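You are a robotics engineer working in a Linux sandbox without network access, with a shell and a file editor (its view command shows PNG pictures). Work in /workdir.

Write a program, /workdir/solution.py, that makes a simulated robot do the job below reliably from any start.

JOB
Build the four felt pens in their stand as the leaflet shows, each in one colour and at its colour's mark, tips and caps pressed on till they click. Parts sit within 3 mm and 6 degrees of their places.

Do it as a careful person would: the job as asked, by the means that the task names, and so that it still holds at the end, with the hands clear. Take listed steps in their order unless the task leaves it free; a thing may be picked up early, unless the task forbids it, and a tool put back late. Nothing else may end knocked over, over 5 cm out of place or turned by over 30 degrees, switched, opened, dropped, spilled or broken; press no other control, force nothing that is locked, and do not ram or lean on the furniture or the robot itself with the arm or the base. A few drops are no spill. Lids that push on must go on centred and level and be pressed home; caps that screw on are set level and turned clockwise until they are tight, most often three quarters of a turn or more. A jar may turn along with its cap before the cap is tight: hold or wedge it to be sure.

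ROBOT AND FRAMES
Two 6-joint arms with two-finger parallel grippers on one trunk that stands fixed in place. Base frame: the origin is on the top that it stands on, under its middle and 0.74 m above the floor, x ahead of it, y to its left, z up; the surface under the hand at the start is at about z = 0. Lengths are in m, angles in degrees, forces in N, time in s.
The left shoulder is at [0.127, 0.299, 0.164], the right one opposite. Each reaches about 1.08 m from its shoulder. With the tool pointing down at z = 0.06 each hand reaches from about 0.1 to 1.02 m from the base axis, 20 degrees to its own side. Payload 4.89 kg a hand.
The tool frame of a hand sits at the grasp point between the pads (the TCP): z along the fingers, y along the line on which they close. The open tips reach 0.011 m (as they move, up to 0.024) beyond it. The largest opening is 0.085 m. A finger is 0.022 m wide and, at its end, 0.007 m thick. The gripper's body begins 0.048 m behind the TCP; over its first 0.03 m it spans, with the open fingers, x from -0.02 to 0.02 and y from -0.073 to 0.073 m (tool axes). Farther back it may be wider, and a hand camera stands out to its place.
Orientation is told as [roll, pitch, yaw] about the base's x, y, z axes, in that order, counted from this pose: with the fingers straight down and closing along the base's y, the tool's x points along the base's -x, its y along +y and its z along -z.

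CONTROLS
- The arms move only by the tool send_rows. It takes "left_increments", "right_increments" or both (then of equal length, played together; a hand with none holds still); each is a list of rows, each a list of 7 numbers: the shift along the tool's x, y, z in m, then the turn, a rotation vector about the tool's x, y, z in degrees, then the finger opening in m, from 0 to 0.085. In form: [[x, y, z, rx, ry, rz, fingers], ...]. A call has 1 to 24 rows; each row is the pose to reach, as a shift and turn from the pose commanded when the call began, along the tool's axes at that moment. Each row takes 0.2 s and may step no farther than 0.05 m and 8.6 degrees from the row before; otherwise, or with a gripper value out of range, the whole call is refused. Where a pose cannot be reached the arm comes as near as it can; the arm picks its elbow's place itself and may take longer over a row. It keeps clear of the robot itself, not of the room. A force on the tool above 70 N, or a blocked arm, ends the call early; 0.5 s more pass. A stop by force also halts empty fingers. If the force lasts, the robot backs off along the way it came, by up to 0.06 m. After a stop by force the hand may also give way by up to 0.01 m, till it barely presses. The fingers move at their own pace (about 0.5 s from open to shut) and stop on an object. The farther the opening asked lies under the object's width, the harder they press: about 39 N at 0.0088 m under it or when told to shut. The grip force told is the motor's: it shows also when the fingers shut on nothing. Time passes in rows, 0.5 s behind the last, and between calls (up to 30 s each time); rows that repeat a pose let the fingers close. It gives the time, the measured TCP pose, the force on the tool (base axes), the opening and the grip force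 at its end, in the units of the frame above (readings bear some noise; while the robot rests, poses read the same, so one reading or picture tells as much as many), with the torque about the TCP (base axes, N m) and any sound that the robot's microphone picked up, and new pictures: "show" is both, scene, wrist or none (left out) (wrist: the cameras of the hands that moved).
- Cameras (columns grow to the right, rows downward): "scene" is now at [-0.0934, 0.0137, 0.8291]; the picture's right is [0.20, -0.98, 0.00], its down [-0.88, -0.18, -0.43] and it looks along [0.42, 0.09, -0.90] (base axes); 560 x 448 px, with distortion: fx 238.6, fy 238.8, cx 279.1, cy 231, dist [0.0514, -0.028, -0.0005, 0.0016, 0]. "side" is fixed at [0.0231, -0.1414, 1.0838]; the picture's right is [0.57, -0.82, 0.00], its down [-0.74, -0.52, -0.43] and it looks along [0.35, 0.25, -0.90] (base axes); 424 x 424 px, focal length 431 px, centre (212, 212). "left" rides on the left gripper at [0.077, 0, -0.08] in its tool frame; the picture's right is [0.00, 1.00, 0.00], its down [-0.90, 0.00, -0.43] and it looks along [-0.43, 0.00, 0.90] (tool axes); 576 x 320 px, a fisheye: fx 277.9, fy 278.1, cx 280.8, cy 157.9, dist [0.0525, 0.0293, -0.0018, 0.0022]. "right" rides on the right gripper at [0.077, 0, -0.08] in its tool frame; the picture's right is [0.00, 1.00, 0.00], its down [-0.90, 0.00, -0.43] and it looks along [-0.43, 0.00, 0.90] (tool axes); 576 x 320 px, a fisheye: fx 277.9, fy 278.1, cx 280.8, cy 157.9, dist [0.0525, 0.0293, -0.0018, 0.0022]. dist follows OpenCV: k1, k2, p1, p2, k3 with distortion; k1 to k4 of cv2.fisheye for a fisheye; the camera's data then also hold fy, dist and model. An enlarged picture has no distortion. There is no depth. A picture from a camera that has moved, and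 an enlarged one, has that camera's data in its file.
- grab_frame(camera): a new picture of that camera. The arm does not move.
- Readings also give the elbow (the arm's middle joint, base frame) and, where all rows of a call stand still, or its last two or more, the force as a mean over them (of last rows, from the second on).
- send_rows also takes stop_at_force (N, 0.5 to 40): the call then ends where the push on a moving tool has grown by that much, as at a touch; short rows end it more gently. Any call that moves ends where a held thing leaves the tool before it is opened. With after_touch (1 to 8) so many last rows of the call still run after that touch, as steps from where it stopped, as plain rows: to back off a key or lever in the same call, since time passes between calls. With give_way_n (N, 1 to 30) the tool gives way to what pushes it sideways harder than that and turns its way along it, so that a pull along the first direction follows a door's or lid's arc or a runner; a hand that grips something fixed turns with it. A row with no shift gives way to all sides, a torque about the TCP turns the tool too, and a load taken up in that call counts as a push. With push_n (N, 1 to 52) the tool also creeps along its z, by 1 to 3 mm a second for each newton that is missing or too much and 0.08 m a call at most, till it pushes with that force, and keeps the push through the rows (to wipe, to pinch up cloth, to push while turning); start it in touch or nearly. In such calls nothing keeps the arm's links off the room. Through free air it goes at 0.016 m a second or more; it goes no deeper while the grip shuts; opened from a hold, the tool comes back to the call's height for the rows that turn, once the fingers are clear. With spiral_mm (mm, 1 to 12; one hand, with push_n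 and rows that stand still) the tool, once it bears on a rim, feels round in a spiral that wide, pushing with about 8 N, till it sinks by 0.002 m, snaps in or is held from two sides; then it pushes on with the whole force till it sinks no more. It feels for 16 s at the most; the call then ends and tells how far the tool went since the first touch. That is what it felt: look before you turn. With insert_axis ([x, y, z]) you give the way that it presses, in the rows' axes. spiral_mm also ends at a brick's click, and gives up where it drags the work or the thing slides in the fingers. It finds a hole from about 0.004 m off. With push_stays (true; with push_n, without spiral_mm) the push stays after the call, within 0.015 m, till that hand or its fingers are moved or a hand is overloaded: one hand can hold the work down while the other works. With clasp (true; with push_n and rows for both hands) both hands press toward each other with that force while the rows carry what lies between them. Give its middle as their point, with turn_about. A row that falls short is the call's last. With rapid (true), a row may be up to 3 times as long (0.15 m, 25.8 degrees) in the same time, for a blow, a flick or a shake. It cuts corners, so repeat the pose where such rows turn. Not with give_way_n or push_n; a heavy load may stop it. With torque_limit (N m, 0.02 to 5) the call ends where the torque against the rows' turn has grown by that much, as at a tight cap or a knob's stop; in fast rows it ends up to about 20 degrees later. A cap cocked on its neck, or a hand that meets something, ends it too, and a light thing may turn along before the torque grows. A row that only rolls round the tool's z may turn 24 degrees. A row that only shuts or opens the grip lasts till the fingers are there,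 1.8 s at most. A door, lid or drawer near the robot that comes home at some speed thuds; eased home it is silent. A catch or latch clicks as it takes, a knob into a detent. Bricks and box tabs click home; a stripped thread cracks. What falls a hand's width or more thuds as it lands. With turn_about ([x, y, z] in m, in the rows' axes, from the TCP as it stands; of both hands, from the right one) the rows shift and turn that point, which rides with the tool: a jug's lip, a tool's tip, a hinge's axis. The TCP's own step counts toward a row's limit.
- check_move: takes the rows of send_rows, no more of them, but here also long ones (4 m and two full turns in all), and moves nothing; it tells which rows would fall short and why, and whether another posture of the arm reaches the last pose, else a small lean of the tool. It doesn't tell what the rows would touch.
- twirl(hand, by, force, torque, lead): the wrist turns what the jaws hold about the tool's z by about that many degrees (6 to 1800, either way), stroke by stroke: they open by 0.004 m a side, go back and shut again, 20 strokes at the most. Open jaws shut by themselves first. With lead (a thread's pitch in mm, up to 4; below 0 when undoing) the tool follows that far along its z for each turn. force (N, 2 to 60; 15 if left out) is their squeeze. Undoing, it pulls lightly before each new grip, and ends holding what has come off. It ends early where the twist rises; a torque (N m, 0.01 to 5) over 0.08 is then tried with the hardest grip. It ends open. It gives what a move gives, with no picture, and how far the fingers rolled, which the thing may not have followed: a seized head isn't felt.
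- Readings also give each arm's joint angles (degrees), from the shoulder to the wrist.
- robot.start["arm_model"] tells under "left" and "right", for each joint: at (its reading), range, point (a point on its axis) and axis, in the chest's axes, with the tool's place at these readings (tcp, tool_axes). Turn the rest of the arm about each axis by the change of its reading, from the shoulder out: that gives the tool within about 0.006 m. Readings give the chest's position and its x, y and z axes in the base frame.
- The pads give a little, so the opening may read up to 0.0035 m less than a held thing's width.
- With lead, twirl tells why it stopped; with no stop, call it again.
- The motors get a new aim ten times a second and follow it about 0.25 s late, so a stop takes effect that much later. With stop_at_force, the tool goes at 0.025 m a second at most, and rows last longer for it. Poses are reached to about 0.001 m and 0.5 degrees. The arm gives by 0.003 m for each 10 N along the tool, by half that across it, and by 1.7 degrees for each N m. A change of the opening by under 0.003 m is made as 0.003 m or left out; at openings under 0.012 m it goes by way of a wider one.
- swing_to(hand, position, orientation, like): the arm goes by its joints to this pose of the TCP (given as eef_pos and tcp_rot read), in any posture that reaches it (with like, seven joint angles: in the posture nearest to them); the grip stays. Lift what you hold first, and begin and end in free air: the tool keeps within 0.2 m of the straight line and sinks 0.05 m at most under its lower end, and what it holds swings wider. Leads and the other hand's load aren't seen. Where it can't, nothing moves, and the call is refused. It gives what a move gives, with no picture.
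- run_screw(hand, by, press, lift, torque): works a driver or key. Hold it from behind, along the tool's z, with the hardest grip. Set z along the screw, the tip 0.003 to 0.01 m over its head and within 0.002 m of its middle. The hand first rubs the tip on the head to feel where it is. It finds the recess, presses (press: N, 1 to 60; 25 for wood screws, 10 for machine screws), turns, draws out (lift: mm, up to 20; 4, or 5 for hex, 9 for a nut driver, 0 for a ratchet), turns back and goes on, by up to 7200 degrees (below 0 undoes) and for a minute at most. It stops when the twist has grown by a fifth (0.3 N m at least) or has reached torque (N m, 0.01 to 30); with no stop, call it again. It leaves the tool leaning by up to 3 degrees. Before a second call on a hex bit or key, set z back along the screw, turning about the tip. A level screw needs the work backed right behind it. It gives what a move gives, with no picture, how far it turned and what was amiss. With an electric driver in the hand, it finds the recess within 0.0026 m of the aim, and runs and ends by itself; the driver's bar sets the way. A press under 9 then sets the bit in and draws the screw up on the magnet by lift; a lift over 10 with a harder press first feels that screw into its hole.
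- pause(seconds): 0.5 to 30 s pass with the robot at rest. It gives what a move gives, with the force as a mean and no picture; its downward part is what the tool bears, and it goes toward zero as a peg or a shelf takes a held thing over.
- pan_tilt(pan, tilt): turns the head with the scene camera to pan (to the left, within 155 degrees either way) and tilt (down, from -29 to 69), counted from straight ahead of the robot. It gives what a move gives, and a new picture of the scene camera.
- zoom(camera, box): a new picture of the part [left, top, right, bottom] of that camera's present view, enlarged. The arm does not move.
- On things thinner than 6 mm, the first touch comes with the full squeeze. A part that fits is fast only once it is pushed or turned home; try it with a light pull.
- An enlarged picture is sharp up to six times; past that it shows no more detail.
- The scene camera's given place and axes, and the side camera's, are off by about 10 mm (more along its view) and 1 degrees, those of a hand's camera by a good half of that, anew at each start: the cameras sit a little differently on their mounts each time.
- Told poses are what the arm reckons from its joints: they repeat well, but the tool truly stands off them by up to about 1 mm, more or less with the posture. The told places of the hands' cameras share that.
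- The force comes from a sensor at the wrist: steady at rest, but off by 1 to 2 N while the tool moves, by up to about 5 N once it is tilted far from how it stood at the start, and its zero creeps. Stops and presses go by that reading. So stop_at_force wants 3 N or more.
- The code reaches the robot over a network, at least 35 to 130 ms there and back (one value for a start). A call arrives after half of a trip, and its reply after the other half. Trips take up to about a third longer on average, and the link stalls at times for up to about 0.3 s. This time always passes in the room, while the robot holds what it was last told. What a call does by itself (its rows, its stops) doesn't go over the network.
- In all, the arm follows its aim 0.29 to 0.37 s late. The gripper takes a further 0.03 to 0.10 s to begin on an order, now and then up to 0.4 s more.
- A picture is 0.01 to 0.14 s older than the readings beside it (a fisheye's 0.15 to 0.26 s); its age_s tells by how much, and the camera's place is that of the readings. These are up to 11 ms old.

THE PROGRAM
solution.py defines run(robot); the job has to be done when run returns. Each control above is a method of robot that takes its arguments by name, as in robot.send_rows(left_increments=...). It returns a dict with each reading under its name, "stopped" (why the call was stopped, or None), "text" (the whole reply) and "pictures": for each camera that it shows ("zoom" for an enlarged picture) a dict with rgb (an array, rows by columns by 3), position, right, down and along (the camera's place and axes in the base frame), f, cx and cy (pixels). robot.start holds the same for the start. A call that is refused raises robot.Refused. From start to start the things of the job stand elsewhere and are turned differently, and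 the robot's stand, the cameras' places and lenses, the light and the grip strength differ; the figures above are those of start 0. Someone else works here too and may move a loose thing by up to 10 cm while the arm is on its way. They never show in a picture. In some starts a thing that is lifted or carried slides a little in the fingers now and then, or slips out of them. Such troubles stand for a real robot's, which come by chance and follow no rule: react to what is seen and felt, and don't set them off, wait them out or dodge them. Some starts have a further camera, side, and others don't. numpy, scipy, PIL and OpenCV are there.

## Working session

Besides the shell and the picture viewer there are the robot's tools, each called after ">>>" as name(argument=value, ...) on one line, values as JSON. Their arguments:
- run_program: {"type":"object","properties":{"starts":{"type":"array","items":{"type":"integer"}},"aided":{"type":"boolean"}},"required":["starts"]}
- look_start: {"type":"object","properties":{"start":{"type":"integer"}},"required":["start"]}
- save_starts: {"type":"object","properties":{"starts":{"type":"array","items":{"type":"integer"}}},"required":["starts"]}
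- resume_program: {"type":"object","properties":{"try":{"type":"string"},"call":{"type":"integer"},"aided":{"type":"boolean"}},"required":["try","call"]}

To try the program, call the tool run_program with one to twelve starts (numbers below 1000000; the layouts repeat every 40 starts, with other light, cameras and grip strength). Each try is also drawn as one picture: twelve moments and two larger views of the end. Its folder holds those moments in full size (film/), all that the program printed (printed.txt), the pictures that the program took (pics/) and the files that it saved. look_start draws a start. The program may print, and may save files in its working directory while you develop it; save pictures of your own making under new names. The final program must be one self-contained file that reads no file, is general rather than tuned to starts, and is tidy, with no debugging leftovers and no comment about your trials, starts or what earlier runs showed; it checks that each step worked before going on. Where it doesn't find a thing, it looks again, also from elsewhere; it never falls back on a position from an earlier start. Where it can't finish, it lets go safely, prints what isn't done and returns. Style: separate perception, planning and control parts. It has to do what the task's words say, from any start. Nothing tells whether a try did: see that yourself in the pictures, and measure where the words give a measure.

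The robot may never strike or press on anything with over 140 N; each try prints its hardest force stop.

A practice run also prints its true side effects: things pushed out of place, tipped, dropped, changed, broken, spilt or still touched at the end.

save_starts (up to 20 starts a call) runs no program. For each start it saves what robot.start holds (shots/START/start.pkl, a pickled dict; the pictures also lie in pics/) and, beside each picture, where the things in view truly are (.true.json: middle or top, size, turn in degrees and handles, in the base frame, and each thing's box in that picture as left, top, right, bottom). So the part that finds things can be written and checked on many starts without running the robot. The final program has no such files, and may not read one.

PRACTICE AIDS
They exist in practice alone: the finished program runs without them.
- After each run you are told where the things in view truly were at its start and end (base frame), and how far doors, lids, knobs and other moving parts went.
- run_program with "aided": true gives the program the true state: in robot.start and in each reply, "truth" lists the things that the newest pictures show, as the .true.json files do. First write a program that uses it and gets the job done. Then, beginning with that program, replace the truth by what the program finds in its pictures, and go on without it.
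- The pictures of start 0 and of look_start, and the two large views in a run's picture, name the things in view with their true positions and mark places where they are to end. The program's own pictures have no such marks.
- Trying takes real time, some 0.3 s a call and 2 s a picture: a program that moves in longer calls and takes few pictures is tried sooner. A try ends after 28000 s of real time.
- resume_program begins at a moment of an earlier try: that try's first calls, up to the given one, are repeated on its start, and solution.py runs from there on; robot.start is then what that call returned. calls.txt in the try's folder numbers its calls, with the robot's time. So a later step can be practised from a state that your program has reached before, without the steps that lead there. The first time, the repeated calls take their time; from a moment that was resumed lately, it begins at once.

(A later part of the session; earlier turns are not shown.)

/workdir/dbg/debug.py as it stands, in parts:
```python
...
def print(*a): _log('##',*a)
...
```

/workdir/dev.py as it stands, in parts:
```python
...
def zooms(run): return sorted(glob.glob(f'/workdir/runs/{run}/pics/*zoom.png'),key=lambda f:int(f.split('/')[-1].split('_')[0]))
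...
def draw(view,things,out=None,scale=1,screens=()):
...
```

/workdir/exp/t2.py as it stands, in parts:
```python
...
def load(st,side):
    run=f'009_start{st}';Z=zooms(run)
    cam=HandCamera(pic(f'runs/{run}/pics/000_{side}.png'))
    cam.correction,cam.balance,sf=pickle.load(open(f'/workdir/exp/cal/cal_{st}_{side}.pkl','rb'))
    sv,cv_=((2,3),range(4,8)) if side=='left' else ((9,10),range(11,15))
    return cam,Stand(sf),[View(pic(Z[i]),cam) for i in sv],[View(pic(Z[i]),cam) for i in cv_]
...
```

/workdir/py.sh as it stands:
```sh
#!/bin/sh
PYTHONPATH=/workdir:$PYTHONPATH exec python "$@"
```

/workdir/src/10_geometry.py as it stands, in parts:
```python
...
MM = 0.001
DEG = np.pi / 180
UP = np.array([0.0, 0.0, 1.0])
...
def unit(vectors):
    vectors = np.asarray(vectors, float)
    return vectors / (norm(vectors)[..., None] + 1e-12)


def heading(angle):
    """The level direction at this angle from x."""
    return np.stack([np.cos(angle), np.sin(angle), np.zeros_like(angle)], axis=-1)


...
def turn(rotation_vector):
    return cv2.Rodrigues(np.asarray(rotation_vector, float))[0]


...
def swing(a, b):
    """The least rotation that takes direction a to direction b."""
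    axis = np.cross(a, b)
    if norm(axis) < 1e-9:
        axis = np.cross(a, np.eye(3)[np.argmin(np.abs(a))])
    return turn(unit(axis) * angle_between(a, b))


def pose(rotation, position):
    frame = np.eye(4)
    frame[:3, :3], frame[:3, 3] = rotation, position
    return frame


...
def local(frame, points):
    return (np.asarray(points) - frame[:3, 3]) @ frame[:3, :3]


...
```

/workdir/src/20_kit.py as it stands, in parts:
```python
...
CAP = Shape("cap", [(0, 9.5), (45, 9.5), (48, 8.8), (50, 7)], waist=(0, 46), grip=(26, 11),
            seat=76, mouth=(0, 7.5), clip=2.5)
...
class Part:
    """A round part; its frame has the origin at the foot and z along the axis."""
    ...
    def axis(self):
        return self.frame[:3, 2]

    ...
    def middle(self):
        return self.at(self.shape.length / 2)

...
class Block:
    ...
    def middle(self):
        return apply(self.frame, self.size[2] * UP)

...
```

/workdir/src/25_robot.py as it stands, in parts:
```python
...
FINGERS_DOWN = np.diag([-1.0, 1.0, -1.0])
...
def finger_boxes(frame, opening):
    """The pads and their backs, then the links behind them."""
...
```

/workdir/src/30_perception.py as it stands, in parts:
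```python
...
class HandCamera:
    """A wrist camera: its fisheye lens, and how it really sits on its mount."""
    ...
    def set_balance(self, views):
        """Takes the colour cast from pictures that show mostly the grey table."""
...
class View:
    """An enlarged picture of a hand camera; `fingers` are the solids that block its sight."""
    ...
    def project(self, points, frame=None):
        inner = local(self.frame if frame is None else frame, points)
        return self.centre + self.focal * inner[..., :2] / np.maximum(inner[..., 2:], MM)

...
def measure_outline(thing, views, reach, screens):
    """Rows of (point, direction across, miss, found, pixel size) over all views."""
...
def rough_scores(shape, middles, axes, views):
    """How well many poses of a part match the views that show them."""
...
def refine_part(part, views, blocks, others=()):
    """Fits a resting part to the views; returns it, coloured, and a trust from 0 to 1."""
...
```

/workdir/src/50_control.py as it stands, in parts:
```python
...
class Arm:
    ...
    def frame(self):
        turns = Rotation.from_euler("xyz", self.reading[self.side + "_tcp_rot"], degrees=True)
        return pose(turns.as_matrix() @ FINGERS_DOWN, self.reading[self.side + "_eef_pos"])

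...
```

>>> run_program(starts=[0,2,12,5])

```text
start 0: the program ran to its end; ended at 1566 s after 1008 calls; force stops 0; side effects: none; picture: runs/014_start0/film.png
truly, at the start (base frame, m): pen stand middle [0.282, 0.122, 0.015], turned -77.0 degrees; felt pen barrel middle [0.343, 0.342, 0.048], turned -88.0 degrees; ink core middle [0.277, 0.395, 0.039], turned -88.0 degrees; felt pen barrel middle [0.338, 0.454, 0.048], turned -88.0 degrees; ink core middle [0.282, 0.283, 0.039], turned -88.0 degrees; felt pen barrel middle [0.346, 0.286, 0.048], turned -88.0 degrees; ink core middle [0.274, 0.451, 0.039], turned -88.0 degrees; felt pen barrel middle [0.341, 0.398, 0.048], turned -88.0 degrees; ink core middle [0.279, 0.339, 0.039], turned -88.0 degrees; felt pen tip middle [0.226, -0.283, 0.007], turned -79.0 degrees; felt pen cap middle [0.376, -0.11, 0.025], turned 20.0 degrees; felt pen tip middle [0.197, -0.196, 0.007], turned 169.0 degrees; felt pen cap middle [0.338, -0.048, 0.025], turned -97.0 degrees; felt pen tip middle [0.201, -0.162, 0.007], turned 19.0 degrees; felt pen cap middle [0.315, -0.219, 0.025], turned -108.0 degrees; felt pen tip middle [0.182, -0.064, 0.007], turned 115.0 degrees
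truly, at the end (base frame, m): pen stand middle [0.282, 0.122, 0.015], turned -77.0 degrees; felt pen barrel middle [0.273, 0.2, 0.048], turned -60.0 degrees; ink core middle [0.273, 0.2, 0.047], turned 175.0 degrees; felt pen barrel middle [0.285, 0.149, 0.048], turned -37.0 degrees; ink core middle [0.285, 0.15, 0.047], turned -22.0 degrees; felt pen barrel middle [0.296, 0.099, 0.048], turned -62.0 degrees; ink core middle [0.296, 0.099, 0.047], turned 122.0 degrees; felt pen barrel middle [0.307, 0.048, 0.048], turned -41.0 degrees; ink core middle [0.307, 0.048, 0.047], turned -121.0 degrees; felt pen tip middle [0.176, -0.311, 0.007], turned 71.0 degrees; felt pen cap middle [0.376, -0.11, 0.025], turned 20.0 degrees; felt pen tip middle [0.285, 0.149, 0.103], turned 167.0 degrees; felt pen cap middle [0.285, 0.148, 0.105], turned -78.0 degrees; felt pen tip middle [0.295, 0.099, 0.103], turned -169.0 degrees; felt pen cap middle [0.296, 0.098, 0.105], turned -79.0 degrees; felt pen tip middle [0.307, 0.048, 0.103], turned -134.0 degrees
523s c332 z45 the green tip is not where it was. | 589s c375 z54 the hand cannot get there. | 650s c417 z63 the hand cannot get there. | 826s c541 z80 the hand cannot get there. | 888s c583 z89 the hand cannot get there. | 1566s c1008 z157 Not fitted: green tip, green cap. (9 setbacks, cpu 189)

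start 2: the program ran to its end; ended at 3012 s after 2262 calls; force stops 0; side effects: none; picture: runs/014_start2/film.png
truly, at the start (base frame, m): pen stand middle [0.337, 0.179, 0.015], turned 9.0 degrees; felt pen barrel middle [0.339, 0.359, 0.048], turned -93.0 degrees; ink core middle [0.278, 0.419, 0.039], turned -93.0 degrees; felt pen barrel middle [0.345, 0.471, 0.048], turned -93.0 degrees; ink core middle [0.272, 0.307, 0.039], turned -93.0 degrees; felt pen barrel middle [0.336, 0.303, 0.048], turned -93.0 degrees; ink core middle [0.281, 0.475, 0.039], turned -93.0 degrees; felt pen barrel middle [0.342, 0.415, 0.048], turned -93.0 degrees; ink core middle [0.275, 0.363, 0.039], turned -93.0 degrees; felt pen tip middle [0.208, -0.247, 0.007], turned -59.0 degrees; felt pen cap middle [0.332, -0.133, 0.025], turned 15.0 degrees; felt pen tip middle [0.205, -0.164, 0.007], turned 157.0 degrees; felt pen cap middle [0.328, -0.069, 0.025], turned -31.0 degrees; felt pen tip middle [0.215, -0.106, 0.007], turned -25.0 degrees; felt pen cap middle [0.348, -0.183, 0.041], turned 0.0 degrees; felt pen tip middle [0.201, -0.066, 0.007], turned 74.0 degrees
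truly, at the end (base frame, m): pen stand middle [0.337, 0.179, 0.015], turned 9.0 degrees; felt pen barrel middle [0.259, 0.174, 0.048], turned -17.0 degrees; ink core middle [0.259, 0.173, 0.047], turned 115.0 degrees; felt pen barrel middle [0.311, 0.182, 0.048], turned -18.0 degrees; ink core middle [0.311, 0.182, 0.047], turned -60.0 degrees; felt pen barrel middle [0.362, 0.19, 0.048], turned -18.0 degrees; ink core middle [0.362, 0.19, 0.047], turned 119.0 degrees; felt pen barrel middle [0.413, 0.199, 0.048], turned -17.0 degrees; ink core middle [0.413, 0.199, 0.047], turned 151.0 degrees; felt pen tip middle [0.259, 0.173, 0.103], turned -75.0 degrees; felt pen cap middle [0.332, -0.133, 0.025], turned 15.0 degrees; felt pen tip middle [0.31, 0.182, 0.103], turned -90.0 degrees; felt pen cap middle [0.328, -0.069, 0.025], turned -31.0 degrees; felt pen tip middle [0.362, 0.19, 0.103], turned -90.0 degrees; felt pen cap middle [0.348, -0.183, 0.041], turned 0.0 degrees; felt pen tip middle [0.413, 0.199, 0.103], turned -90.0 degrees
660s c441 z52 the red cap is not where it was. | 719s c487 z62 the red cap is not where it was. | 778s c533 z72 the red cap is not where it was. | 838s c579 z82 the green cap is not where it was. | 907s c630 z93 the green cap is not where it was. | 3012s c2262 z450 Not fitted: red cap, green cap, blue cap, black cap. (36 setbacks, cpu 382)

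start 12: the program ran to its end; ended at 2563 s after 1711 calls; force stops 0; side effects: none; picture: runs/014_start12/film.png
truly, at the start (base frame, m): pen stand middle [0.242, 0.091, 0.015], turned -154.0 degrees; felt pen barrel middle [0.28, 0.293, 0.048], turned -98.0 degrees; felt pen barrel middle [0.295, 0.404, 0.048], turned -98.0 degrees; ink core middle [0.21, 0.246, 0.039], turned -98.0 degrees; felt pen barrel middle [0.273, 0.238, 0.048], turned -98.0 degrees; ink core middle [0.232, 0.412, 0.039], turned -98.0 degrees; felt pen barrel middle [0.288, 0.349, 0.048], turned -98.0 degrees; felt pen tip middle [0.255, -0.332, 0.007], turned -162.0 degrees; felt pen cap middle [0.384, -0.15, 0.008], turned 19.0 degrees; felt pen tip middle [0.158, -0.198, 0.007], turned 153.0 degrees; felt pen cap middle [0.273, -0.097, 0.025], turned -152.0 degrees; felt pen tip middle [0.233, -0.177, 0.027], turned -90.0 degrees; felt pen cap middle [0.298, -0.233, 0.041], turned 0.0 degrees; felt pen tip middle [0.233, -0.121, 0.027], turned -90.0 degrees; felt pen cap middle [0.298, -0.289, 0.041], turned 0.0 degrees; pen leaflet middle [0.548, 0.014, 0.133], turned -83.0 degrees
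truly, at the end (base frame, m): pen stand middle [0.242, 0.091, 0.015], turned -154.0 degrees; felt pen barrel middle [0.316, 0.118, 0.048], turned -6.0 degrees; ink core middle [0.316, 0.118, 0.047], turned 56.0 degrees; felt pen barrel middle [0.269, 0.095, 0.048], turned -6.0 degrees; felt pen barrel middle [0.222, 0.072, 0.048], turned -1.0 degrees; ink core middle [0.223, 0.072, 0.047], turned 57.0 degrees; felt pen barrel middle [0.176, 0.049, 0.048], turned -129.0 degrees; felt pen tip middle [0.255, -0.332, 0.007], turned -162.0 degrees; felt pen cap middle [0.384, -0.15, 0.008], turned 19.0 degrees; felt pen tip middle [0.269, 0.095, 0.103], turned -73.0 degrees; felt pen cap middle [0.268, 0.094, 0.105], turned -153.0 degrees; felt pen tip middle [0.222, 0.072, 0.103], turned 30.0 degrees; felt pen cap middle [0.221, 0.072, 0.105], turned -153.0 degrees; felt pen tip middle [0.176, 0.049, 0.103], turned 31.0 degrees; felt pen cap middle [0.175, 0.049, 0.105], turned -154.0 degrees; barrel block middle [0.252, 0.325, 0.011], turned -98.0 degrees
549s c348 z46 the fingers met something on their way to the green tip. | 637s c403 z57 the fingers met something on their way to the green tip. | 718s c457 z68 the fingers met something on their way to the green tip. | 882s c569 z82 there is no room to take the green tip. | 958s c621 z93 the fingers met something on their way to the green tip. | 2563s c1711 z304 Not fitted: green tip, green cap. (20 setbacks, cpu 324)

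start 5: the program ran to its end; ended at 2323 s after 1451 calls; force stops 0; side effects: none; picture: runs/014_start5/film.png
truly, at the start (base frame, m): pen stand middle [0.293, 0.042, 0.015], turned 15.0 degrees; felt pen barrel middle [0.34, 0.293, 0.048], turned -86.0 degrees; ink core middle [0.273, 0.345, 0.039], turned -86.0 degrees; felt pen barrel middle [0.333, 0.405, 0.048], turned -86.0 degrees; ink core middle [0.28, 0.233, 0.039], turned -86.0 degrees; felt pen barrel middle [0.344, 0.237, 0.048], turned -86.0 degrees; ink core middle [0.269, 0.401, 0.039], turned -86.0 degrees; felt pen barrel middle [0.337, 0.349, 0.048], turned -86.0 degrees; ink core middle [0.277, 0.289, 0.039], turned -86.0 degrees; felt pen tip middle [0.234, -0.286, 0.007], turned -122.0 degrees; felt pen cap middle [0.31, -0.187, 0.025], turned -103.0 degrees; felt pen tip middle [0.229, -0.249, 0.007], turned -51.0 degrees; felt pen cap middle [0.421, -0.111, 0.008], turned 63.0 degrees; felt pen tip middle [0.239, -0.181, 0.007], turned -105.0 degrees; felt pen cap middle [0.319, -0.251, 0.025], turned 99.0 degrees; felt pen tip middle [0.283, -0.121, 0.027], turned -90.0 degrees
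truly, at the end (base frame, m): pen stand middle [0.293, 0.042, 0.015], turned 15.0 degrees; felt pen barrel middle [0.216, 0.029, 0.048], turned 3.0 degrees; ink core middle [0.216, 0.029, 0.047], turned 168.0 degrees; felt pen barrel middle [0.234, 0.11, 0.008], turned -58.0 degrees; ink core middle [0.233, 0.109, 0.008], turned -59.0 degrees; felt pen barrel middle [0.317, 0.057, 0.048], turned 3.0 degrees; ink core middle [0.317, 0.057, 0.047], turned 132.0 degrees; felt pen barrel middle [0.366, 0.07, 0.048], turned -29.0 degrees; ink core middle [0.367, 0.07, 0.047], turned 10.0 degrees; felt pen tip middle [0.234, -0.286, 0.007], turned -122.0 degrees; felt pen cap middle [0.31, -0.187, 0.025], turned -103.0 degrees; felt pen tip middle [0.282, 0.139, 0.008], turned -58.0 degrees; felt pen cap middle [0.421, -0.111, 0.008], turned 63.0 degrees; felt pen tip middle [0.316, 0.056, 0.103], turned 45.0 degrees; felt pen cap middle [0.318, 0.057, 0.105], turned 16.0 degrees; felt pen tip middle [0.366, 0.07, 0.104], turned 0.0 degrees
595s c363 z49 the stand has moved. | 665s c406 z58 the stand has moved. | 734s c449 z67 the stand has moved. | 804s c492 z76 the stand has moved. | 877s c535 z85 the stand has moved. | 2323s c1451 z257 Not fitted: red tip, green tip, red cap, green cap. (17 setbacks, cpu 329)
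```

```bash
cd /workdir && cut -c1-230 runs/014_start0/log.txt | awk 'NR<=32 || (NR>=62 && NR<=125)'
```

```text
75s c60 z13 calib 6 [282.3 122.3 29.7] [-3.0 -5.0 1.9] [-0.26 -0.03 0.51]
114s c87 z19 calib 6 [283.3 122.8 29.6] [0.5 -4.0 0.2] [0.35 -0.00 -0.02]
114s c87 z19   seen red-cap:0.95 gre-cap:0.93 bla-tip:0.93 blu-tip:0.91 gre-ink:0.91 bla-ink:0.88 red-tip:0.88 blu-bar:0.87 red-bar:0.86 bla-bar:0.85 blu-ink:0.82 red-ink:0.82 gre-bar:0.81 bla-ink:0.79 bla-ink:0.57 bla-tip:0.50 bl
114s c87 z19   seen gre-cap:0.89 red-tip:0.87 red-cap:0.85 blu-tip:0.84 bla-tip:0.84 blu-cap:0.82 bla-cap:0.80 bla-ink:0.80 gre-tip:0.52
114s c87 z19 stock Stand [283.2 122.8 -0.8] -77.3 Rack [311.2 369.5 -0.7] 92.5 Board [315.2 -154.5 0.1] -90.0 Leaflet [509.0 100.7 0.0] 6.0 missing []
147s c92 z20   confirm left red barrel [0.5 0.8 1.2] 0.85 tilt 0 open [28.6]
155s c96 z20 pick True left red barrel w [16.3] [-0.5 -0.7 82.6][0.00 0.00 -1.00]
160s c100 z21   held 0.80 foot [-0.8 0.4 -0.7] tilt [0.7 -0.3 0.0]
160s c100 z21   seat [285.2 149.9 4.0] stand 0.91 [-0.1 0.0 0.8]
167s c105 z21   stop: stopped in row 3 (left hand): the force on the tool changed by as much as was asked; the commanded pose now li
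168s c106 z21 insert True red barrel off [-0.1 -0.3 19.4] F [-0.5 -0.3 1.6]
177s c112 z22   confirm left green barrel [0.8 -0.3 0.1] 0.66 tilt 0 open [28.6]
185s c116 z22 pick True left green barrel w [16.3] [-0.4 0.4 82.1][0.00 -0.00 -1.00]
189s c120 z23   held 0.77 foot [0.6 0.5 -2.0] tilt [0.5 -0.1 0.0]
189s c120 z23   seat [274.0 201.0 4.6] stand 0.92 [0.3 0.4 0.6]
196s c125 z23   stop: stopped in row 3 (left hand): the force on the tool changed by as much as was asked; the commanded pose now li
198s c126 z23 insert True green barrel off [0.0 0.5 18.8] F [-0.2 0.2 0.9]
205s c132 z24   confirm left blue barrel [0.8 1.0 1.5] 0.87 tilt 0 open [28.6]
214s c136 z24 pick True left blue barrel w [16.3] [0.6 0.1 82.2][0.00 -0.00 -1.00]
219s c140 z25   held 0.82 foot [-0.6 0.6 -0.4] tilt [0.6 -0.3 0.0]
219s c140 z25   seat [307.9 48.9 4.1] stand 0.81 [-1.0 -0.1 -0.5]
226s c145 z25   stop: stopped in row 3 (left hand): the force on the tool changed by as much as was asked; the commanded pose now li
227s c146 z25 insert True blue barrel off [-0.2 -0.3 19.3] F [-0.7 0.0 1.3]
235s c152 z26   confirm left black barrel [0.6 1.3 1.6] 0.87 tilt 0 open [28.6]
243s c156 z26 pick True left black barrel w [16.3] [-0.4 -0.2 82.5][0.01 0.00 -1.00]
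247s c160 z27   held 0.84 foot [-0.1 0.6 -0.1] tilt [0.5 0.2 0.0]
247s c160 z27   seat [296.7 99.6 4.1] stand 0.85 [0.6 0.1 -0.0]
255s c165 z27 insert True black barrel off [0.4 0.1 1.2] F [-0.9 0.5 2.3]
264s c172 z28   confirm left red ink core [1.1 0.5 1.2] 0.96 tilt 0 open [20.5]
271s c176 z28 pick True left red ink core w [8.5] [0.5 -0.0 80.6][-0.00 -0.00 -1.00]
276s c180 z29   held 0.90 foot [-0.2 -0.0 -0.9] tilt [1.1 -0.2 -0.0]
276s c180 z29   seat [284.9 150.1 12.6] stand 0.73 [-0.1 -0.4 -0.0] pen 0.76 [-0.2 0.4 0.1]
497s c315 z42   press True 10.8/0 9.9/1 9.0/3 8.5/4 7.8/6 7.3/8 6.4/8 5.5/11 5.1/14 4.8/15 1.3/13 1.8/1
497s c315 z42 insert True red tip off [-0.5 -0.0 0.3] F [1.4 -1.1 1.3]
512s c326 z44   seen gre-tip:0.83
512s c326 z44 inspect green tip [225.9 -283.1 6.5] yaw -79 pitch -0.2 moved [-2.8 -0.7 -0.3]
512s c326 z44 pick False right green tip w [22.8] None
523s c332 z45 ## Looking again, since the green tip is not where it was.
523s c332 z45   last fits {'Stand': 0.0, 'Board': 1.0, 'Part': 0.0} black tip [225.9 -283.1 6.5] yaw -79 pitch -0.2 0.00
569s c370 z53   seen gre-cap:0.96 red-cap:0.95 bla-tip:0.91 blu-tip:0.90 bla-tip:0.60 bla-tip:0.50 bla-tip:0.48
569s c370 z53   seen bla-tip:0.86 blu-tip:0.86 gre-cap:0.85 red-cap:0.84 gre-tip:0.83 bla-cap:0.82 blu-cap:0.81 red-cap:0.46
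569s c370 z53 stock Stand [283.4 122.6 -0.8] -77.3 Rack [311.9 369.4 -0.6] 92.5 Board [315.2 -154.5 0.2] -90.0 Leaflet [509.8 98.2 0.0] 6.0 missing []
589s c375 z54 ## Looking again, since the hand cannot get there.
589s c375 z54   last fits {'Stand': 0.87, 'Board': 0.89, 'Part': 0.34} black cap [265.4 84.3 55.0] yaw 6 pitch 89.5 0.32
630s c412 z62   seen red-cap:0.96 gre-cap:0.95 bla-tip:0.93 blu-tip:0.66 bla-tip:0.60 bla-tip:0.49 bla-tip:0.47
630s c412 z62   seen gre-cap:0.88 bla-tip:0.87 blu-tip:0.87 red-cap:0.83 gre-tip:0.82 blu-cap:0.77 bla-cap:0.75 red-tip:0.53
630s c412 z62 stock Stand [283.1 122.7 -0.8] -77.4 Rack [311.9 369.4 -0.5] 92.5 Board [315.2 -154.6 0.1] -90.0 Leaflet [510.3 97.9 0.0] 6.0 missing []
650s c417 z63 ## Looking again, since the hand cannot get there.
650s c417 z63   last fits {'Stand': 0.86, 'Board': 0.9, 'Part': 0.3} black cap [337.2 -224.2 25.7] yaw -10 pitch 2.3 0.26
692s c454 z71   seen red-cap:0.96 gre-cap:0.95 bla-tip:0.92 blu-tip:0.67 bla-tip:0.48 bla-tip:0.46
692s c454 z71   seen gre-cap:0.89 blu-tip:0.85 bla-tip:0.85 blu-cap:0.84 red-cap:0.82 bla-cap:0.81 gre-tip:0.61 red-cap:0.51
692s c454 z71 stock Stand [283.3 122.8 -0.5] -77.3 Rack [311.7 369.2 -0.6] 92.5 Board [315.2 -154.4 0.2] -90.0 Leaflet [509.3 100.4 0.0] 6.0 missing []
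715s c463 z73   seen blu-tip:0.86
715s c463 z73 inspect blue tip [182.8 -64.4 6.6] yaw 115 pitch -0.4 moved [0.1 -0.3 -0.2]
727s c469 z74   confirm right blue tip [0.0 0.2 0.0] 0.98 tilt 46 open [25.4]
734s c473 z74 pick True right blue tip w [13.6] [5.0 0.1 32.4][-0.71 -0.00 -0.71]
741s c478 z75   held 0.82 foot [0.5 -0.3 -0.3] tilt [0.1 0.6 -0.1]
741s c478 z75   seat [307.4 48.2 82.5] stand 0.88 [-1.3 0.1 -0.2] pen 0.87 [0.5 -0.3 0.3]
759s c493 z75   heard: snap
760s c494 z75   press True 10.7/1 9.9/3 9.2/5 8.4/7 7.9/9 7.6/12 6.9/12 6.4/15 5.4/18 5.0/20 4.8/21 1.5/17 2.0/3
760s c494 z75 insert True blue tip off [-0.7 0.1 0.5] F [0.7 -0.8 3.1]
775s c505 z77   seen bla-tip:0.90
775s c505 z77 inspect black tip [201.5 -161.7 6.9] yaw 19 pitch -0.6 moved [-1.7 -0.5 0.4]
784s c510 z78   confirm right black tip [0.4 -0.0 0.0] 0.98 tilt 45 open [21.0]
791s c514 z78 pick True right black tip w [13.6] [4.6 0.2 32.7][-0.70 -0.00 -0.71]
798s c519 z79   held 0.75 foot [0.5 -0.2 0.5] tilt [-0.0 1.0 0.0]
798s c519 z79   seat [296.0 98.5 82.6] stand 0.00 [0.0 0.0 0.0] pen 0.89 [0.4 -0.6 0.3]
814s c532 z79   heard: snap
815s c533 z79   press True 10.8/1 10.0/2 9.0/4 8.1/6 7.5/8 6.3/9 5.9/10 5.6/12 4.8/14 1.7/10 1.9/2
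815s c533 z79 insert True black tip off [-0.3 0.5 0.4] F [1.2 -0.5 2.1]
826s c541 z80 ## Looking again, since the hand cannot get there.
826s c541 z80   last fits {'Stand': 0.0, 'Board': 0.89, 'Part': 0.89} black tip [201.9 -161.7 7.0] yaw 19 pitch -0.4 0.98
868s c578 z88   seen red-cap:0.96 gre-cap:0.95 bla-tip:0.53 bla-tip:0.45
868s c578 z88   seen gre-cap:0.89 blu-cap:0.85 gre-tip:0.82 red-cap:0.82 bla-cap:0.81 red-cap:0.58 bla-cap:0.46
868s c578 z88 stock Stand [283.3 122.8 -0.7] -77.3 Rack [311.8 369.5 -0.6] 92.5 Board [315.3 -154.5 0.2] -90.0 Leaflet [509.1 102.4 0.0] 6.0 missing []
888s c583 z89 ## Looking again, since the hand cannot get there.
888s c583 z89   last fits {'Stand': 0.87, 'Board': 0.89, 'Part': 0.46} black cap [293.5 114.4 39.6] yaw -78 pitch 1.5 0.46
930s c620 z97   seen gre-cap:0.92 red-cap:0.90 bla-tip:0.56 bla-tip:0.52 bla-tip:0.46
930s c620 z97   seen red-cap:0.87 gre-cap:0.86 blu-cap:0.85 bla-cap:0.75 gre-tip:0.59 red-cap:0.49 bla-cap:0.46
930s c620 z97 stock Stand [283.3 122.8 -0.7] -77.3 Rack [311.9 369.4 -0.6] 92.5 Board [315.3 -154.4 0.2] -90.0 Leaflet [509.8 98.2 0.0] 6.0 missing []
950s c625 z98 ## Looking again, since the hand cannot get there.
950s c625 z98   last fits {'Stand': 0.86, 'Board': 0.91, 'Part': 0.46} black cap [293.1 114.7 39.2] yaw -78 pitch 1.8 0.46
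992s c662 z106   seen gre-cap:0.98 red-cap:0.91 bla-tip:0.55 bla-tip:0.54 bla-tip:0.53
992s c662 z106   seen gre-cap:0.86 gre-tip:0.85 blu-cap:0.84 bla-cap:0.82 red-cap:0.79 red-tip:0.57
992s c662 z106 stock Stand [283.4 122.6 -0.2] -77.3 Rack [311.9 369.4 -0.6] 92.5 Board [315.1 -154.5 -0.1] -89.9 Leaflet [509.7 98.2 0.0] 6.0 missing []
1012s c667 z107 ## Looking again, since the hand cannot get there.
1012s c667 z107   last fits {'Stand': 0.87, 'Board': 0.89, 'Part': 0.34} red cap [322.9 -44.8 40.8] yaw 20 pitch 89.7 0.26
1054s c704 z115   seen red-cap:0.98 gre-cap:0.95 bla-tip:0.53 bla-tip:0.50 bla-tip:0.46 bla-tip:0.46
1054s c704 z115   seen gre-cap:0.89 red-cap:0.85 bla-cap:0.83 blu-cap:0.83 gre-tip:0.81 red-cap:0.49 bla-cap:0.49
1054s c704 z115 stock Stand [283.4 122.7 -0.6] -77.3 Rack [311.9 369.5 -0.7] 92.5 Board [315.3 -154.6 0.1] -90.0 Leaflet [510.3 97.1 0.0] 6.0 missing []
1078s c709 z116 ## Looking again, since the hand cannot get there.
1078s c709 z116   last fits {'Stand': 0.86, 'Board': 0.89, 'Part': 0.47} red cap [277.9 185.4 39.5] yaw 103 pitch 5.0 0.47
1120s c746 z124   seen gre-cap:0.94 red-cap:0.88 bla-tip:0.48 bla-tip:0.47
1120s c746 z124   seen gre-cap:0.85 red-cap:0.82 bla-cap:0.82 blu-cap:0.79 gre-tip:0.61 red-cap:0.50
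1120s c746 z124 stock Stand [283.2 122.9 -0.5] -77.3 Rack [311.8 369.6 -0.6] 92.4 Board [315.1 -154.5 0.1] -90.0 Leaflet [509.2 101.8 0.0] 6.0 missing []
1144s c751 z125 ## Looking again, since the hand cannot get there.
```

```bash
cd /workdir && cat > lg.sh <<'E'
#!/bin/sh
# lg.sh RUN FROM TO [WIDTH]: log lines between two sim times
awk -v a=$2 -v b=$3 '{t=$1+0} t>=a && t<=b' /workdir/runs/$1/log.txt | grep -v 'heard: snap' | sed 's/stopped in row \([0-9]*\) (\(.\)[a-z]* hand): the force on the tool changed.*/row \1 \2 touch/; s/ Rack .*missing/ missing/' | cut -c1-${4:-170}
E
chmod +x lg.sh; ./lg.sh 014_start0 1160 1320; echo; ./lg.sh 014_start2 100 120;./lg.sh 014_start2 640 730; grep '##' runs/014_start2/log.txt | cut -d' ' -f8- | sort | uniq -c
```

```text
1186s c788 z133   seen red-cap:0.96 gre-cap:0.94 bla-tip:0.49 bla-tip:0.49 bla-tip:0.47
1186s c788 z133   seen gre-cap:0.86 gre-tip:0.85 red-cap:0.84 blu-cap:0.79 bla-cap:0.73 red-cap:0.56 bla-cap:0.51
1186s c788 z133 stock Stand [283.4 122.7 -0.3] -77.3 missing []
1211s c796 z135   seen red-cap:0.71 gre-cap:0.68
1211s c796 z135 inspect red cap [338.4 -47.3 25.1] yaw 172 pitch 0.1 moved [-1.7 -0.6 -0.4]
1228s c802 z136   confirm right red cap [0.0 0.0 -0.0] 0.79 tilt 45 open [26.7]
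1235s c806 z136 pick True right red cap w [21.1] [17.5 -0.3 42.9][-0.71 -0.00 -0.70]
1245s c811 z137   held 0.68 foot [-2.6 -1.4 1.6] tilt [0.7 -7.9 -0.7]
1245s c811 z137   seat [284.6 149.1 79.5] stand 0.00 [0.0 0.0 0.0] pen 0.85 [-0.7 -0.5 -0.2]
1255s c816 z137   stop: row 11 r touch
1256s c817 z137 insert True red cap off [0.2 -0.2 3.1] F [1.9 0.4 1.7]
1264s c823 z138   clip -176.6 red cap [284.9 149.5 103.8] yaw 15 pitch 89.9 0.96
1287s c835 z139   clip -1.6 red cap [285.2 148.9 104.4] yaw 34 pitch 90.0 0.83
1296s c838 z139   stop: row 18 r touch
1309s c849 z139   press True 3.6/4 3.4/8 3.3/10 2.8/15 3.0/17 3.0/19 2.7/23 2.7/25 1.6/27 2.2/5
1314s c854 z140   clip -0.6 red cap [284.8 149.3 103.9] yaw 63 pitch 89.9 0.85

119s c74 z16   confirm left red barrel [-0.1 0.5 1.2] 0.83 tilt 0 open [28.6]
646s c430 z50   press True 10.7/-1 10.0/-1 8.5/1 7.8/2 7.0/4 6.2/6 5.8/7 5.4/9 4.6/11 1.1/7 1.4/0
646s c430 z50 insert True black tip off [0.2 0.0 -0.1] F [1.1 -0.5 0.1]
660s c441 z52   seen gre-cap:0.54
660s c441 z52 ## Looking again, since the red cap is not where it was.
660s c441 z52   last fits {'Stand': 0.91, 'Board': 0.82, 'Part': 0.15} red cap [321.6 -84.7 24.2] yaw 177 pitch -89.6 0.12
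702s c478 z60   seen red-cap:0.82 bla-cap:0.72 gre-cap:0.63
702s c478 z60   seen red-cap:0.75 blu-cap:0.49 bla-cap:0.45
702s c478 z60 stock Stand [336.5 177.9 0.1] 9.5 missing []
719s c487 z62   seen 
719s c487 z62 ## Looking again, since the red cap is not where it was.
719s c487 z62   last fits {'Stand': 0.83, 'Board': 0.84, 'Part': 0.17} green cap [325.1 -113.6 8.2] yaw -63 pitch 2.7 0.17
      1 cap, green cap, blue cap, black cap.
      9 the black cap is not where it was.
      6 the blue cap is not where it was.
      3 the blue cap is nowhere to be seen.
      9 the green cap is not where it was.
      9 the red cap is not where it was.
```

```bash
cd /workdir && grep '##' runs/014_start12/log.txt | sed 's/## Looking again, since//' | tr '\n' '|'; echo; ./lg.sh 014_start12 520 552; echo;  grep '##' runs/014_start5/log.txt | sed 's/## Looking again, since//'| tr '\n' '|'; echo; ./lg.sh 014_start5 440 600
```

```text
549s c348 z46  the fingers met something on their way to the green tip.|637s c403 z57  the fingers met something on their way to the green tip.|718s c457 z68  the fingers met something on their way to the green tip.|882s c569 z82  there is no room to take the green tip.|958s c621 z93  the fingers met something on their way to the green tip.|1050s c676 z104  the fingers met something on their way to the green tip.|1142s c731 z115  the fingers met something on their way to the green tip.|1230s c786 z126  the fingers met something on their way to the green tip.|1305s c833 z136  there is no room to take the green tip.|1361s c877 z146  the red cap is not where it was.|1426s c923 z156  the red cap is not where it was.|1490s c969 z166  the red cap is not where it was.|1735s c1142 z198  the black cap is not where it was.|1799s c1186 z207  the black cap is not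 where it was.|1864s c1229 z216  the black cap is not where it was.|1928s c1276 z226  the red cap is not where it was.|1992s c1322 z236  the red cap is not where it was.|2054s c1368 z246  the red cap is not where it was.|2211s c1485 z273  the black cap is not where it was.|2274s c1528 z282  the black cap is not where it was.|2563s c1711 z304 ## Not fitted: green tip, green cap.|
530s c339 z45   seen gre-tip:0.93
530s c339 z45 inspect green tip [254.7 -332.9 6.6] yaw -162 pitch -0.7 moved [0.3 0.2 -0.1]
530s c339 z45 pick False right green tip w [23.2] None
545s c345 z46   confirm right green tip [0.3 0.5 0.0] 0.79 tilt 20 open [25.4]
548s c347 z46   stop: row 5 r touch
549s c348 z46 ## Looking again, since the fingers met something on their way to the green tip.
549s c348 z46   last fits {'Stand': 0.76, 'Board': 0.11, 'Part': 0.79} green tip [255.0 -332.4 6.8] yaw -162 pitch 0.4 0.79

595s c363 z49  the stand has moved.|665s c406 z58  the stand has moved.|734s c449 z67  the stand has moved.|804s c492 z76  the stand has moved.|877s c535 z85  the stand has moved.|949s c578 z94  the stand has moved.|1018s c621 z103  the stand has moved.|1087s c664 z112  the stand has moved.|1288s c792 z140  the green tip is not where it was.|1365s c840 z150  there is no room to take the green tip.|1433s c885 z160  there is no room to take the green tip.|1659s c1024 z181  there is no room to take the green tip.|1725s c1069 z191  there is no room to take the green tip.|1792s c1114 z201  there is no room to take the green tip.|1917s c1198 z215  the green tip is not where it was.|1991s c1245 z225  there is no room to take the green tip.|2058s c1290 z235  there is no room to take the green tip.|2323s c1451 z257 ## Not fitted: red tip, green tip, red cap, green cap.|
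443s c272 z38 pick True left black ink core w [8.4] [20.0 -0.1 76.8][-0.34 -0.00 -0.94]
452s c277 z39   held 0.86 foot [0.5 -0.6 0.2] tilt [0.2 0.3 -0.1]
452s c277 z39   seat [315.7 56.3 11.8] stand 0.84 [0.1 -0.0 -0.1] pen 0.64 [0.3 0.6 0.0]
462s c282 z39 insert True black ink core off [-0.3 -0.7 28.9] F [-1.3 -0.7 0.5]
482s c294 z41   seen red-tip:0.84 gre-tip:0.82
482s c294 z41 inspect red tip [229.7 -248.1 6.2] yaw -51 pitch 0.9 moved [0.3 0.4 -0.1]
482s c294 z41 pick False right red tip w [85.1] None
494s c299 z42   confirm right red tip [-1.1 -0.3 0.0] 0.98 tilt 41 open [18.3]
501s c303 z42 pick True right red tip w [13.6] [-16.2 -0.0 12.3][0.76 0.00 0.65]
517s c309 z42 laid [320.0 -385.0 76.6]
526s c317 z44   seen red-tip:0.81
526s c317 z44 inspect red tip [314.4 -400.0 6.3] yaw -91 pitch 0.1 moved [-5.6 -0.0 -0.4]
540s c323 z45   confirm right red tip [0.4 -1.1 0.0] 0.95 tilt 35 open [25.4]
547s c327 z45 pick True right red tip w [13.2] [8.2 0.3 30.6][-0.82 0.00 -0.57]
558s c332 z46   held 0.85 foot [0.2 0.4 -0.2] tilt [0.1 0.4 -0.1]
558s c332 z46   seat [265.6 41.1 81.7] stand 0.00 [0.0 0.0 0.0] pen 0.72 [0.6 -0.6 -0.5]
580s c350 z46   press False 12.3/5 11.7/8 11.4/9 10.5/12 10.2/15 9.0/18 8.6/20 7.9/23 7.2/25 5.3/25 4.1/26 3.1/26 1.9/26 -1.1/22 -1.2/1
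580s c350 z46 insert False red tip off [0.1 0.2 -2.7] F [-0.6 -0.3 1.4]
583s c353 z47   held 0.56 foot [-4.1 -0.1 -3.7] tilt [-0.0 -0.7 0.0]
583s c353 z47   seat [265.8 41.9 82.2] stand 0.00 [0.0 0.0 0.0] pen 0.47 [0.5 -0.0 0.0]
586s c354 z47   stop: row 6 r touch
587s c355 z47 insert False red tip off [0.3 -0.7 19.9] F [-0.8 -0.6 0.0]
590s c358 z48   held 0.73 foot [-5.2 0.2 5.1] tilt [-0.2 -10.2 0.2]
590s c358 z48   seat [266.0 42.0 82.2] stand 0.00 [0.0 0.0 0.0] pen 0.50 [0.8 0.0 -0.0]
591s c359 z48   stop: row 3 r touch
592s c360 z48 insert False red tip off [0.1 4.5 25.7] F [-0.7 -0.4 -0.3]
595s c363 z49   held 0.70 foot [0.2 0.2 0.2] tilt [-0.2 -0.1 0.1]
595s c363 z49 ## Looking again, since the stand has moved.
595s c363 z49   last fits {'Stand': 0.0, 'Board': 1.0, 'Part': 0.34} red tip [314.7 -401.1 6.3] yaw -91 pitch -0.2 0.95
```

```bash
cd /workdir && cat >> dev.py <<'E'
import re
class Run:
    "views of a logged run under its calibration"
    def __init__(s,name):
        s.name=name;s.start,s.rec=pickle.load(open(f'/workdir/runs/{name}/rec.pkl','rb'));s.files=zooms(name)
        s.cams={k:HandCamera(s.start['pictures'][k]) for k in('left','right')};s.z=[];last={}
        for n,kw,r in s.rec:
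            if isinstance(r,str): continue
            if n=='zoom': s.z.append((kw['camera'],r['pictures']['zoom'],last))
            elif 't' in r: last=r
        L=[l for l in open(f'/workdir/runs/{name}/log.txt') if ' calib ' in l and 'None' not in l]
        for l in L:
            side=s.z[int(l.split()[2][1:])][0]
            _,t,r=[np.array(x.split(),float) for x in re.findall(r'\[(.*?)\]',l)];s.cams[side].correction=pose(turn(r*DEG),t*MM)
        for k,c in s.cams.items(): c.set_balance([s.view(i) for i in range(8) if s.z[i][0]==k])
    def tool(s,i):
        side,p,r=s.z[i];return pose(Rotation.from_euler('xyz',r[side+'_tcp_rot'],degrees=True).as_matrix()@FINGERS_DOWN,r[side+'_eef_pos'])
    def view(s,i):
        side,p,r=s.z[i];return View({**p,'rgb':cv2.imread(s.files[i])[:,:,::-1].copy()},s.cams[side],finger_boxes(s.tool(i),r[side+'_grip_width']+MM))
def sheet(ims,out='/workdir/pics/m.png',cols=3,w=512):
    ims=[cv2.resize(i,(w,int(w*i.shape[0]/i.shape[1])),interpolation=cv2.INTER_AREA) for i in ims];h=max(i.shape[0] for i in ims)
    ims=[np.pad(i,((0,h-i.shape[0]),(0,0),(0,0))) for i in ims];ims+=[ims[0]*0]*(-len(ims)%cols)
    cv2.imwrite(out,np.vstack([np.hstack(ims[k:k+cols]) for k in range(0,len(ims),cols)]))
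E
cat > exp/z.py <<'E'
from dev import *
ims=[]
for a in sys.argv[1:]:
    if '_' in a: R=Run(a)
    else: ims.append(draw(R.view(int(a)),[]))
sheet(ims,cols=min(3,len(ims)) if len(ims)!=4 else 2,w=448)
E
ls runs/014_start2/pics/*zoom.png | wc -l; ./py.sh exp/z.py 014_start2 51 52 014_start12 145 146 014_start0 134 135
```

```text
451
```

View /workdir/pics/m.png

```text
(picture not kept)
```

```bash
cd /workdir && cat > exp/t9.py <<'E'
from dev import *
ims=[]
for run,zs,mid,yaw in (('014_start2',(51,52),[.328,-.069,.025],-121),('014_start12',(145,146),[.273,-.097,.025],118),('014_start0',(134,135),[.338,-.048,.025],173)):
    R=Run(run);V=[R.view(i) for i in zs]
    a=heading(np.array(yaw*DEG));p=Part(CAP,'red',pose(swing(UP,a),mid-a*.025))
    q,t=refine_part(p,V,[]);print(run,t,q.middle*1e3,q.axis*100)
    q,t=refine_part(q,V,[]);print(run,t,q.middle*1e3,q.axis*100, rough_scores(CAP,q.middle[None],q.axis[None],V)*100)
    for v in V:
        im=draw(v,[q],scale=3);c=(v.project(q.middle)*3).astype(int);ims.append(im[max(c[1]-400,0):c[1]+400,max(c[0]-400,0):c[0]+400])
        rows=measure_outline(q,[v],1*MM,[]);L=local(q.frame,rows[:,:3]);ac=rows[:,3:6]@q.frame[:3,:3]
        out=(unit(L*[1,1,0])*ac).sum(1)*rows[:,6]
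        fl=(L[:,2]>.002)&(L[:,2]<.044)
        for sgn in (-1,1):
            m=fl&(np.cross(L,local(q.frame,v.eye))[:,2]*sgn>0);print('   ',(out[m]*1e3)[::2])
sheet(ims,w=448)
E
./py.sh exp/t9.py
```

```text
014_start2 0.4351328651471571 [326.4 -70.   26.8] [-51.9 -85.5   1.7]
014_start2 0.4383237078623338 [326.4 -70.   26.8] [-51.9 -85.5   1.6] [82.4]
    [ 0.1  0.  -0.   0.   0.   0.1  0.1  0.1  0.1  0.1  0.1  0.1  0.1  0.1  0.1  0.1  0.1  0.2]
    [ 1.2  0.8  0.9 -0.8 -0.8  0.2  0.2  0.2  0.1  0.1  0.1  0.1  0.1  0.1  0.1  0.   0.1 -0.7]
    [-0.  -0.   0.1  0.   0.1 -0.  -0.  -0.1 -0.  -0.  -0.  -0.  -0.  -0.   0.   0.  -0.   0.1]
    [-0.9 -0.6 -0.6 -0.6 -0.3 -0.4 -0.5 -0.5 -0.5  0.4 -0.4 -0.3  0.4 -0.4 -0.4 -0.4  0.4  0.4]
014_start12 0.6671833789348602 [273.1 -97.5  24.9] [-47.2  88.2   2. ]
014_start12 0.6702742880257693 [273.1 -97.5  24.9] [-47.1  88.2   2. ] [87.2]
    [-0.  -0.  -0.  -0.   0.   0.   0.   0.   0.   0.   0.   0.1  0.1  0.1 -0.5 -0.4 -0.2 -0.2]
    [-0.1 -0.1 -0.1 -0.1  0.1  0.1  0.1  0.1  0.   0.   0.   0.   0.  -0.  -0.  -0.1  0.1  0.1]
    [ 0.   0.  -0.  -0.1  0.   0.  -0.   0.   0.   0.  -0.  -0.2 -0.1 -0.2 -0.2 -0.3 -0.3 -0.2]
    [-1.  -0.4 -0.9 -0.9 -0.  -0.1 -0.1  0.1 -0.  -0.  -0.  -0.  -0.   0.3  0.3  0.3 -0.3 -0.2]
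014_start0 0.5953714378151223 [338.4 -47.3  25.1] [-99.1  13.4  -0. ]
014_start0 0.6045801102469545 [338.4 -47.3  25.1] [-99.1  13.3   0.1] [81.8]
    [ 0.   0.  -0.1 -0.1 -0.1 -0.2 -0.1 -0.1 -0.  -0.1 -0.2 -0.1 -0.1 -0.1 -0.2 -0.2 -0.2 -0.2]
    [-0.8 -0.7 -0.7 -0.7 -0.4 -0.4 -0.3 -0.3 -0.3 -0.2 -0.2 -0.3 -0.3 -0.2 -0.2 -0.2 -0.5 -0.5]
    [ 0. -0.  0.  0. -0. -0. -0.  0. -0. -0.  0.  0.  0.  0.  0.  0.  0.  0.]
    [-0.3 -0.3 -0.2 -0.3  0.1 -0.  -0.  -0.   0.1  0.   0.1  0.   0.1  0.   0.1  0.1  0.3  0.1]
```

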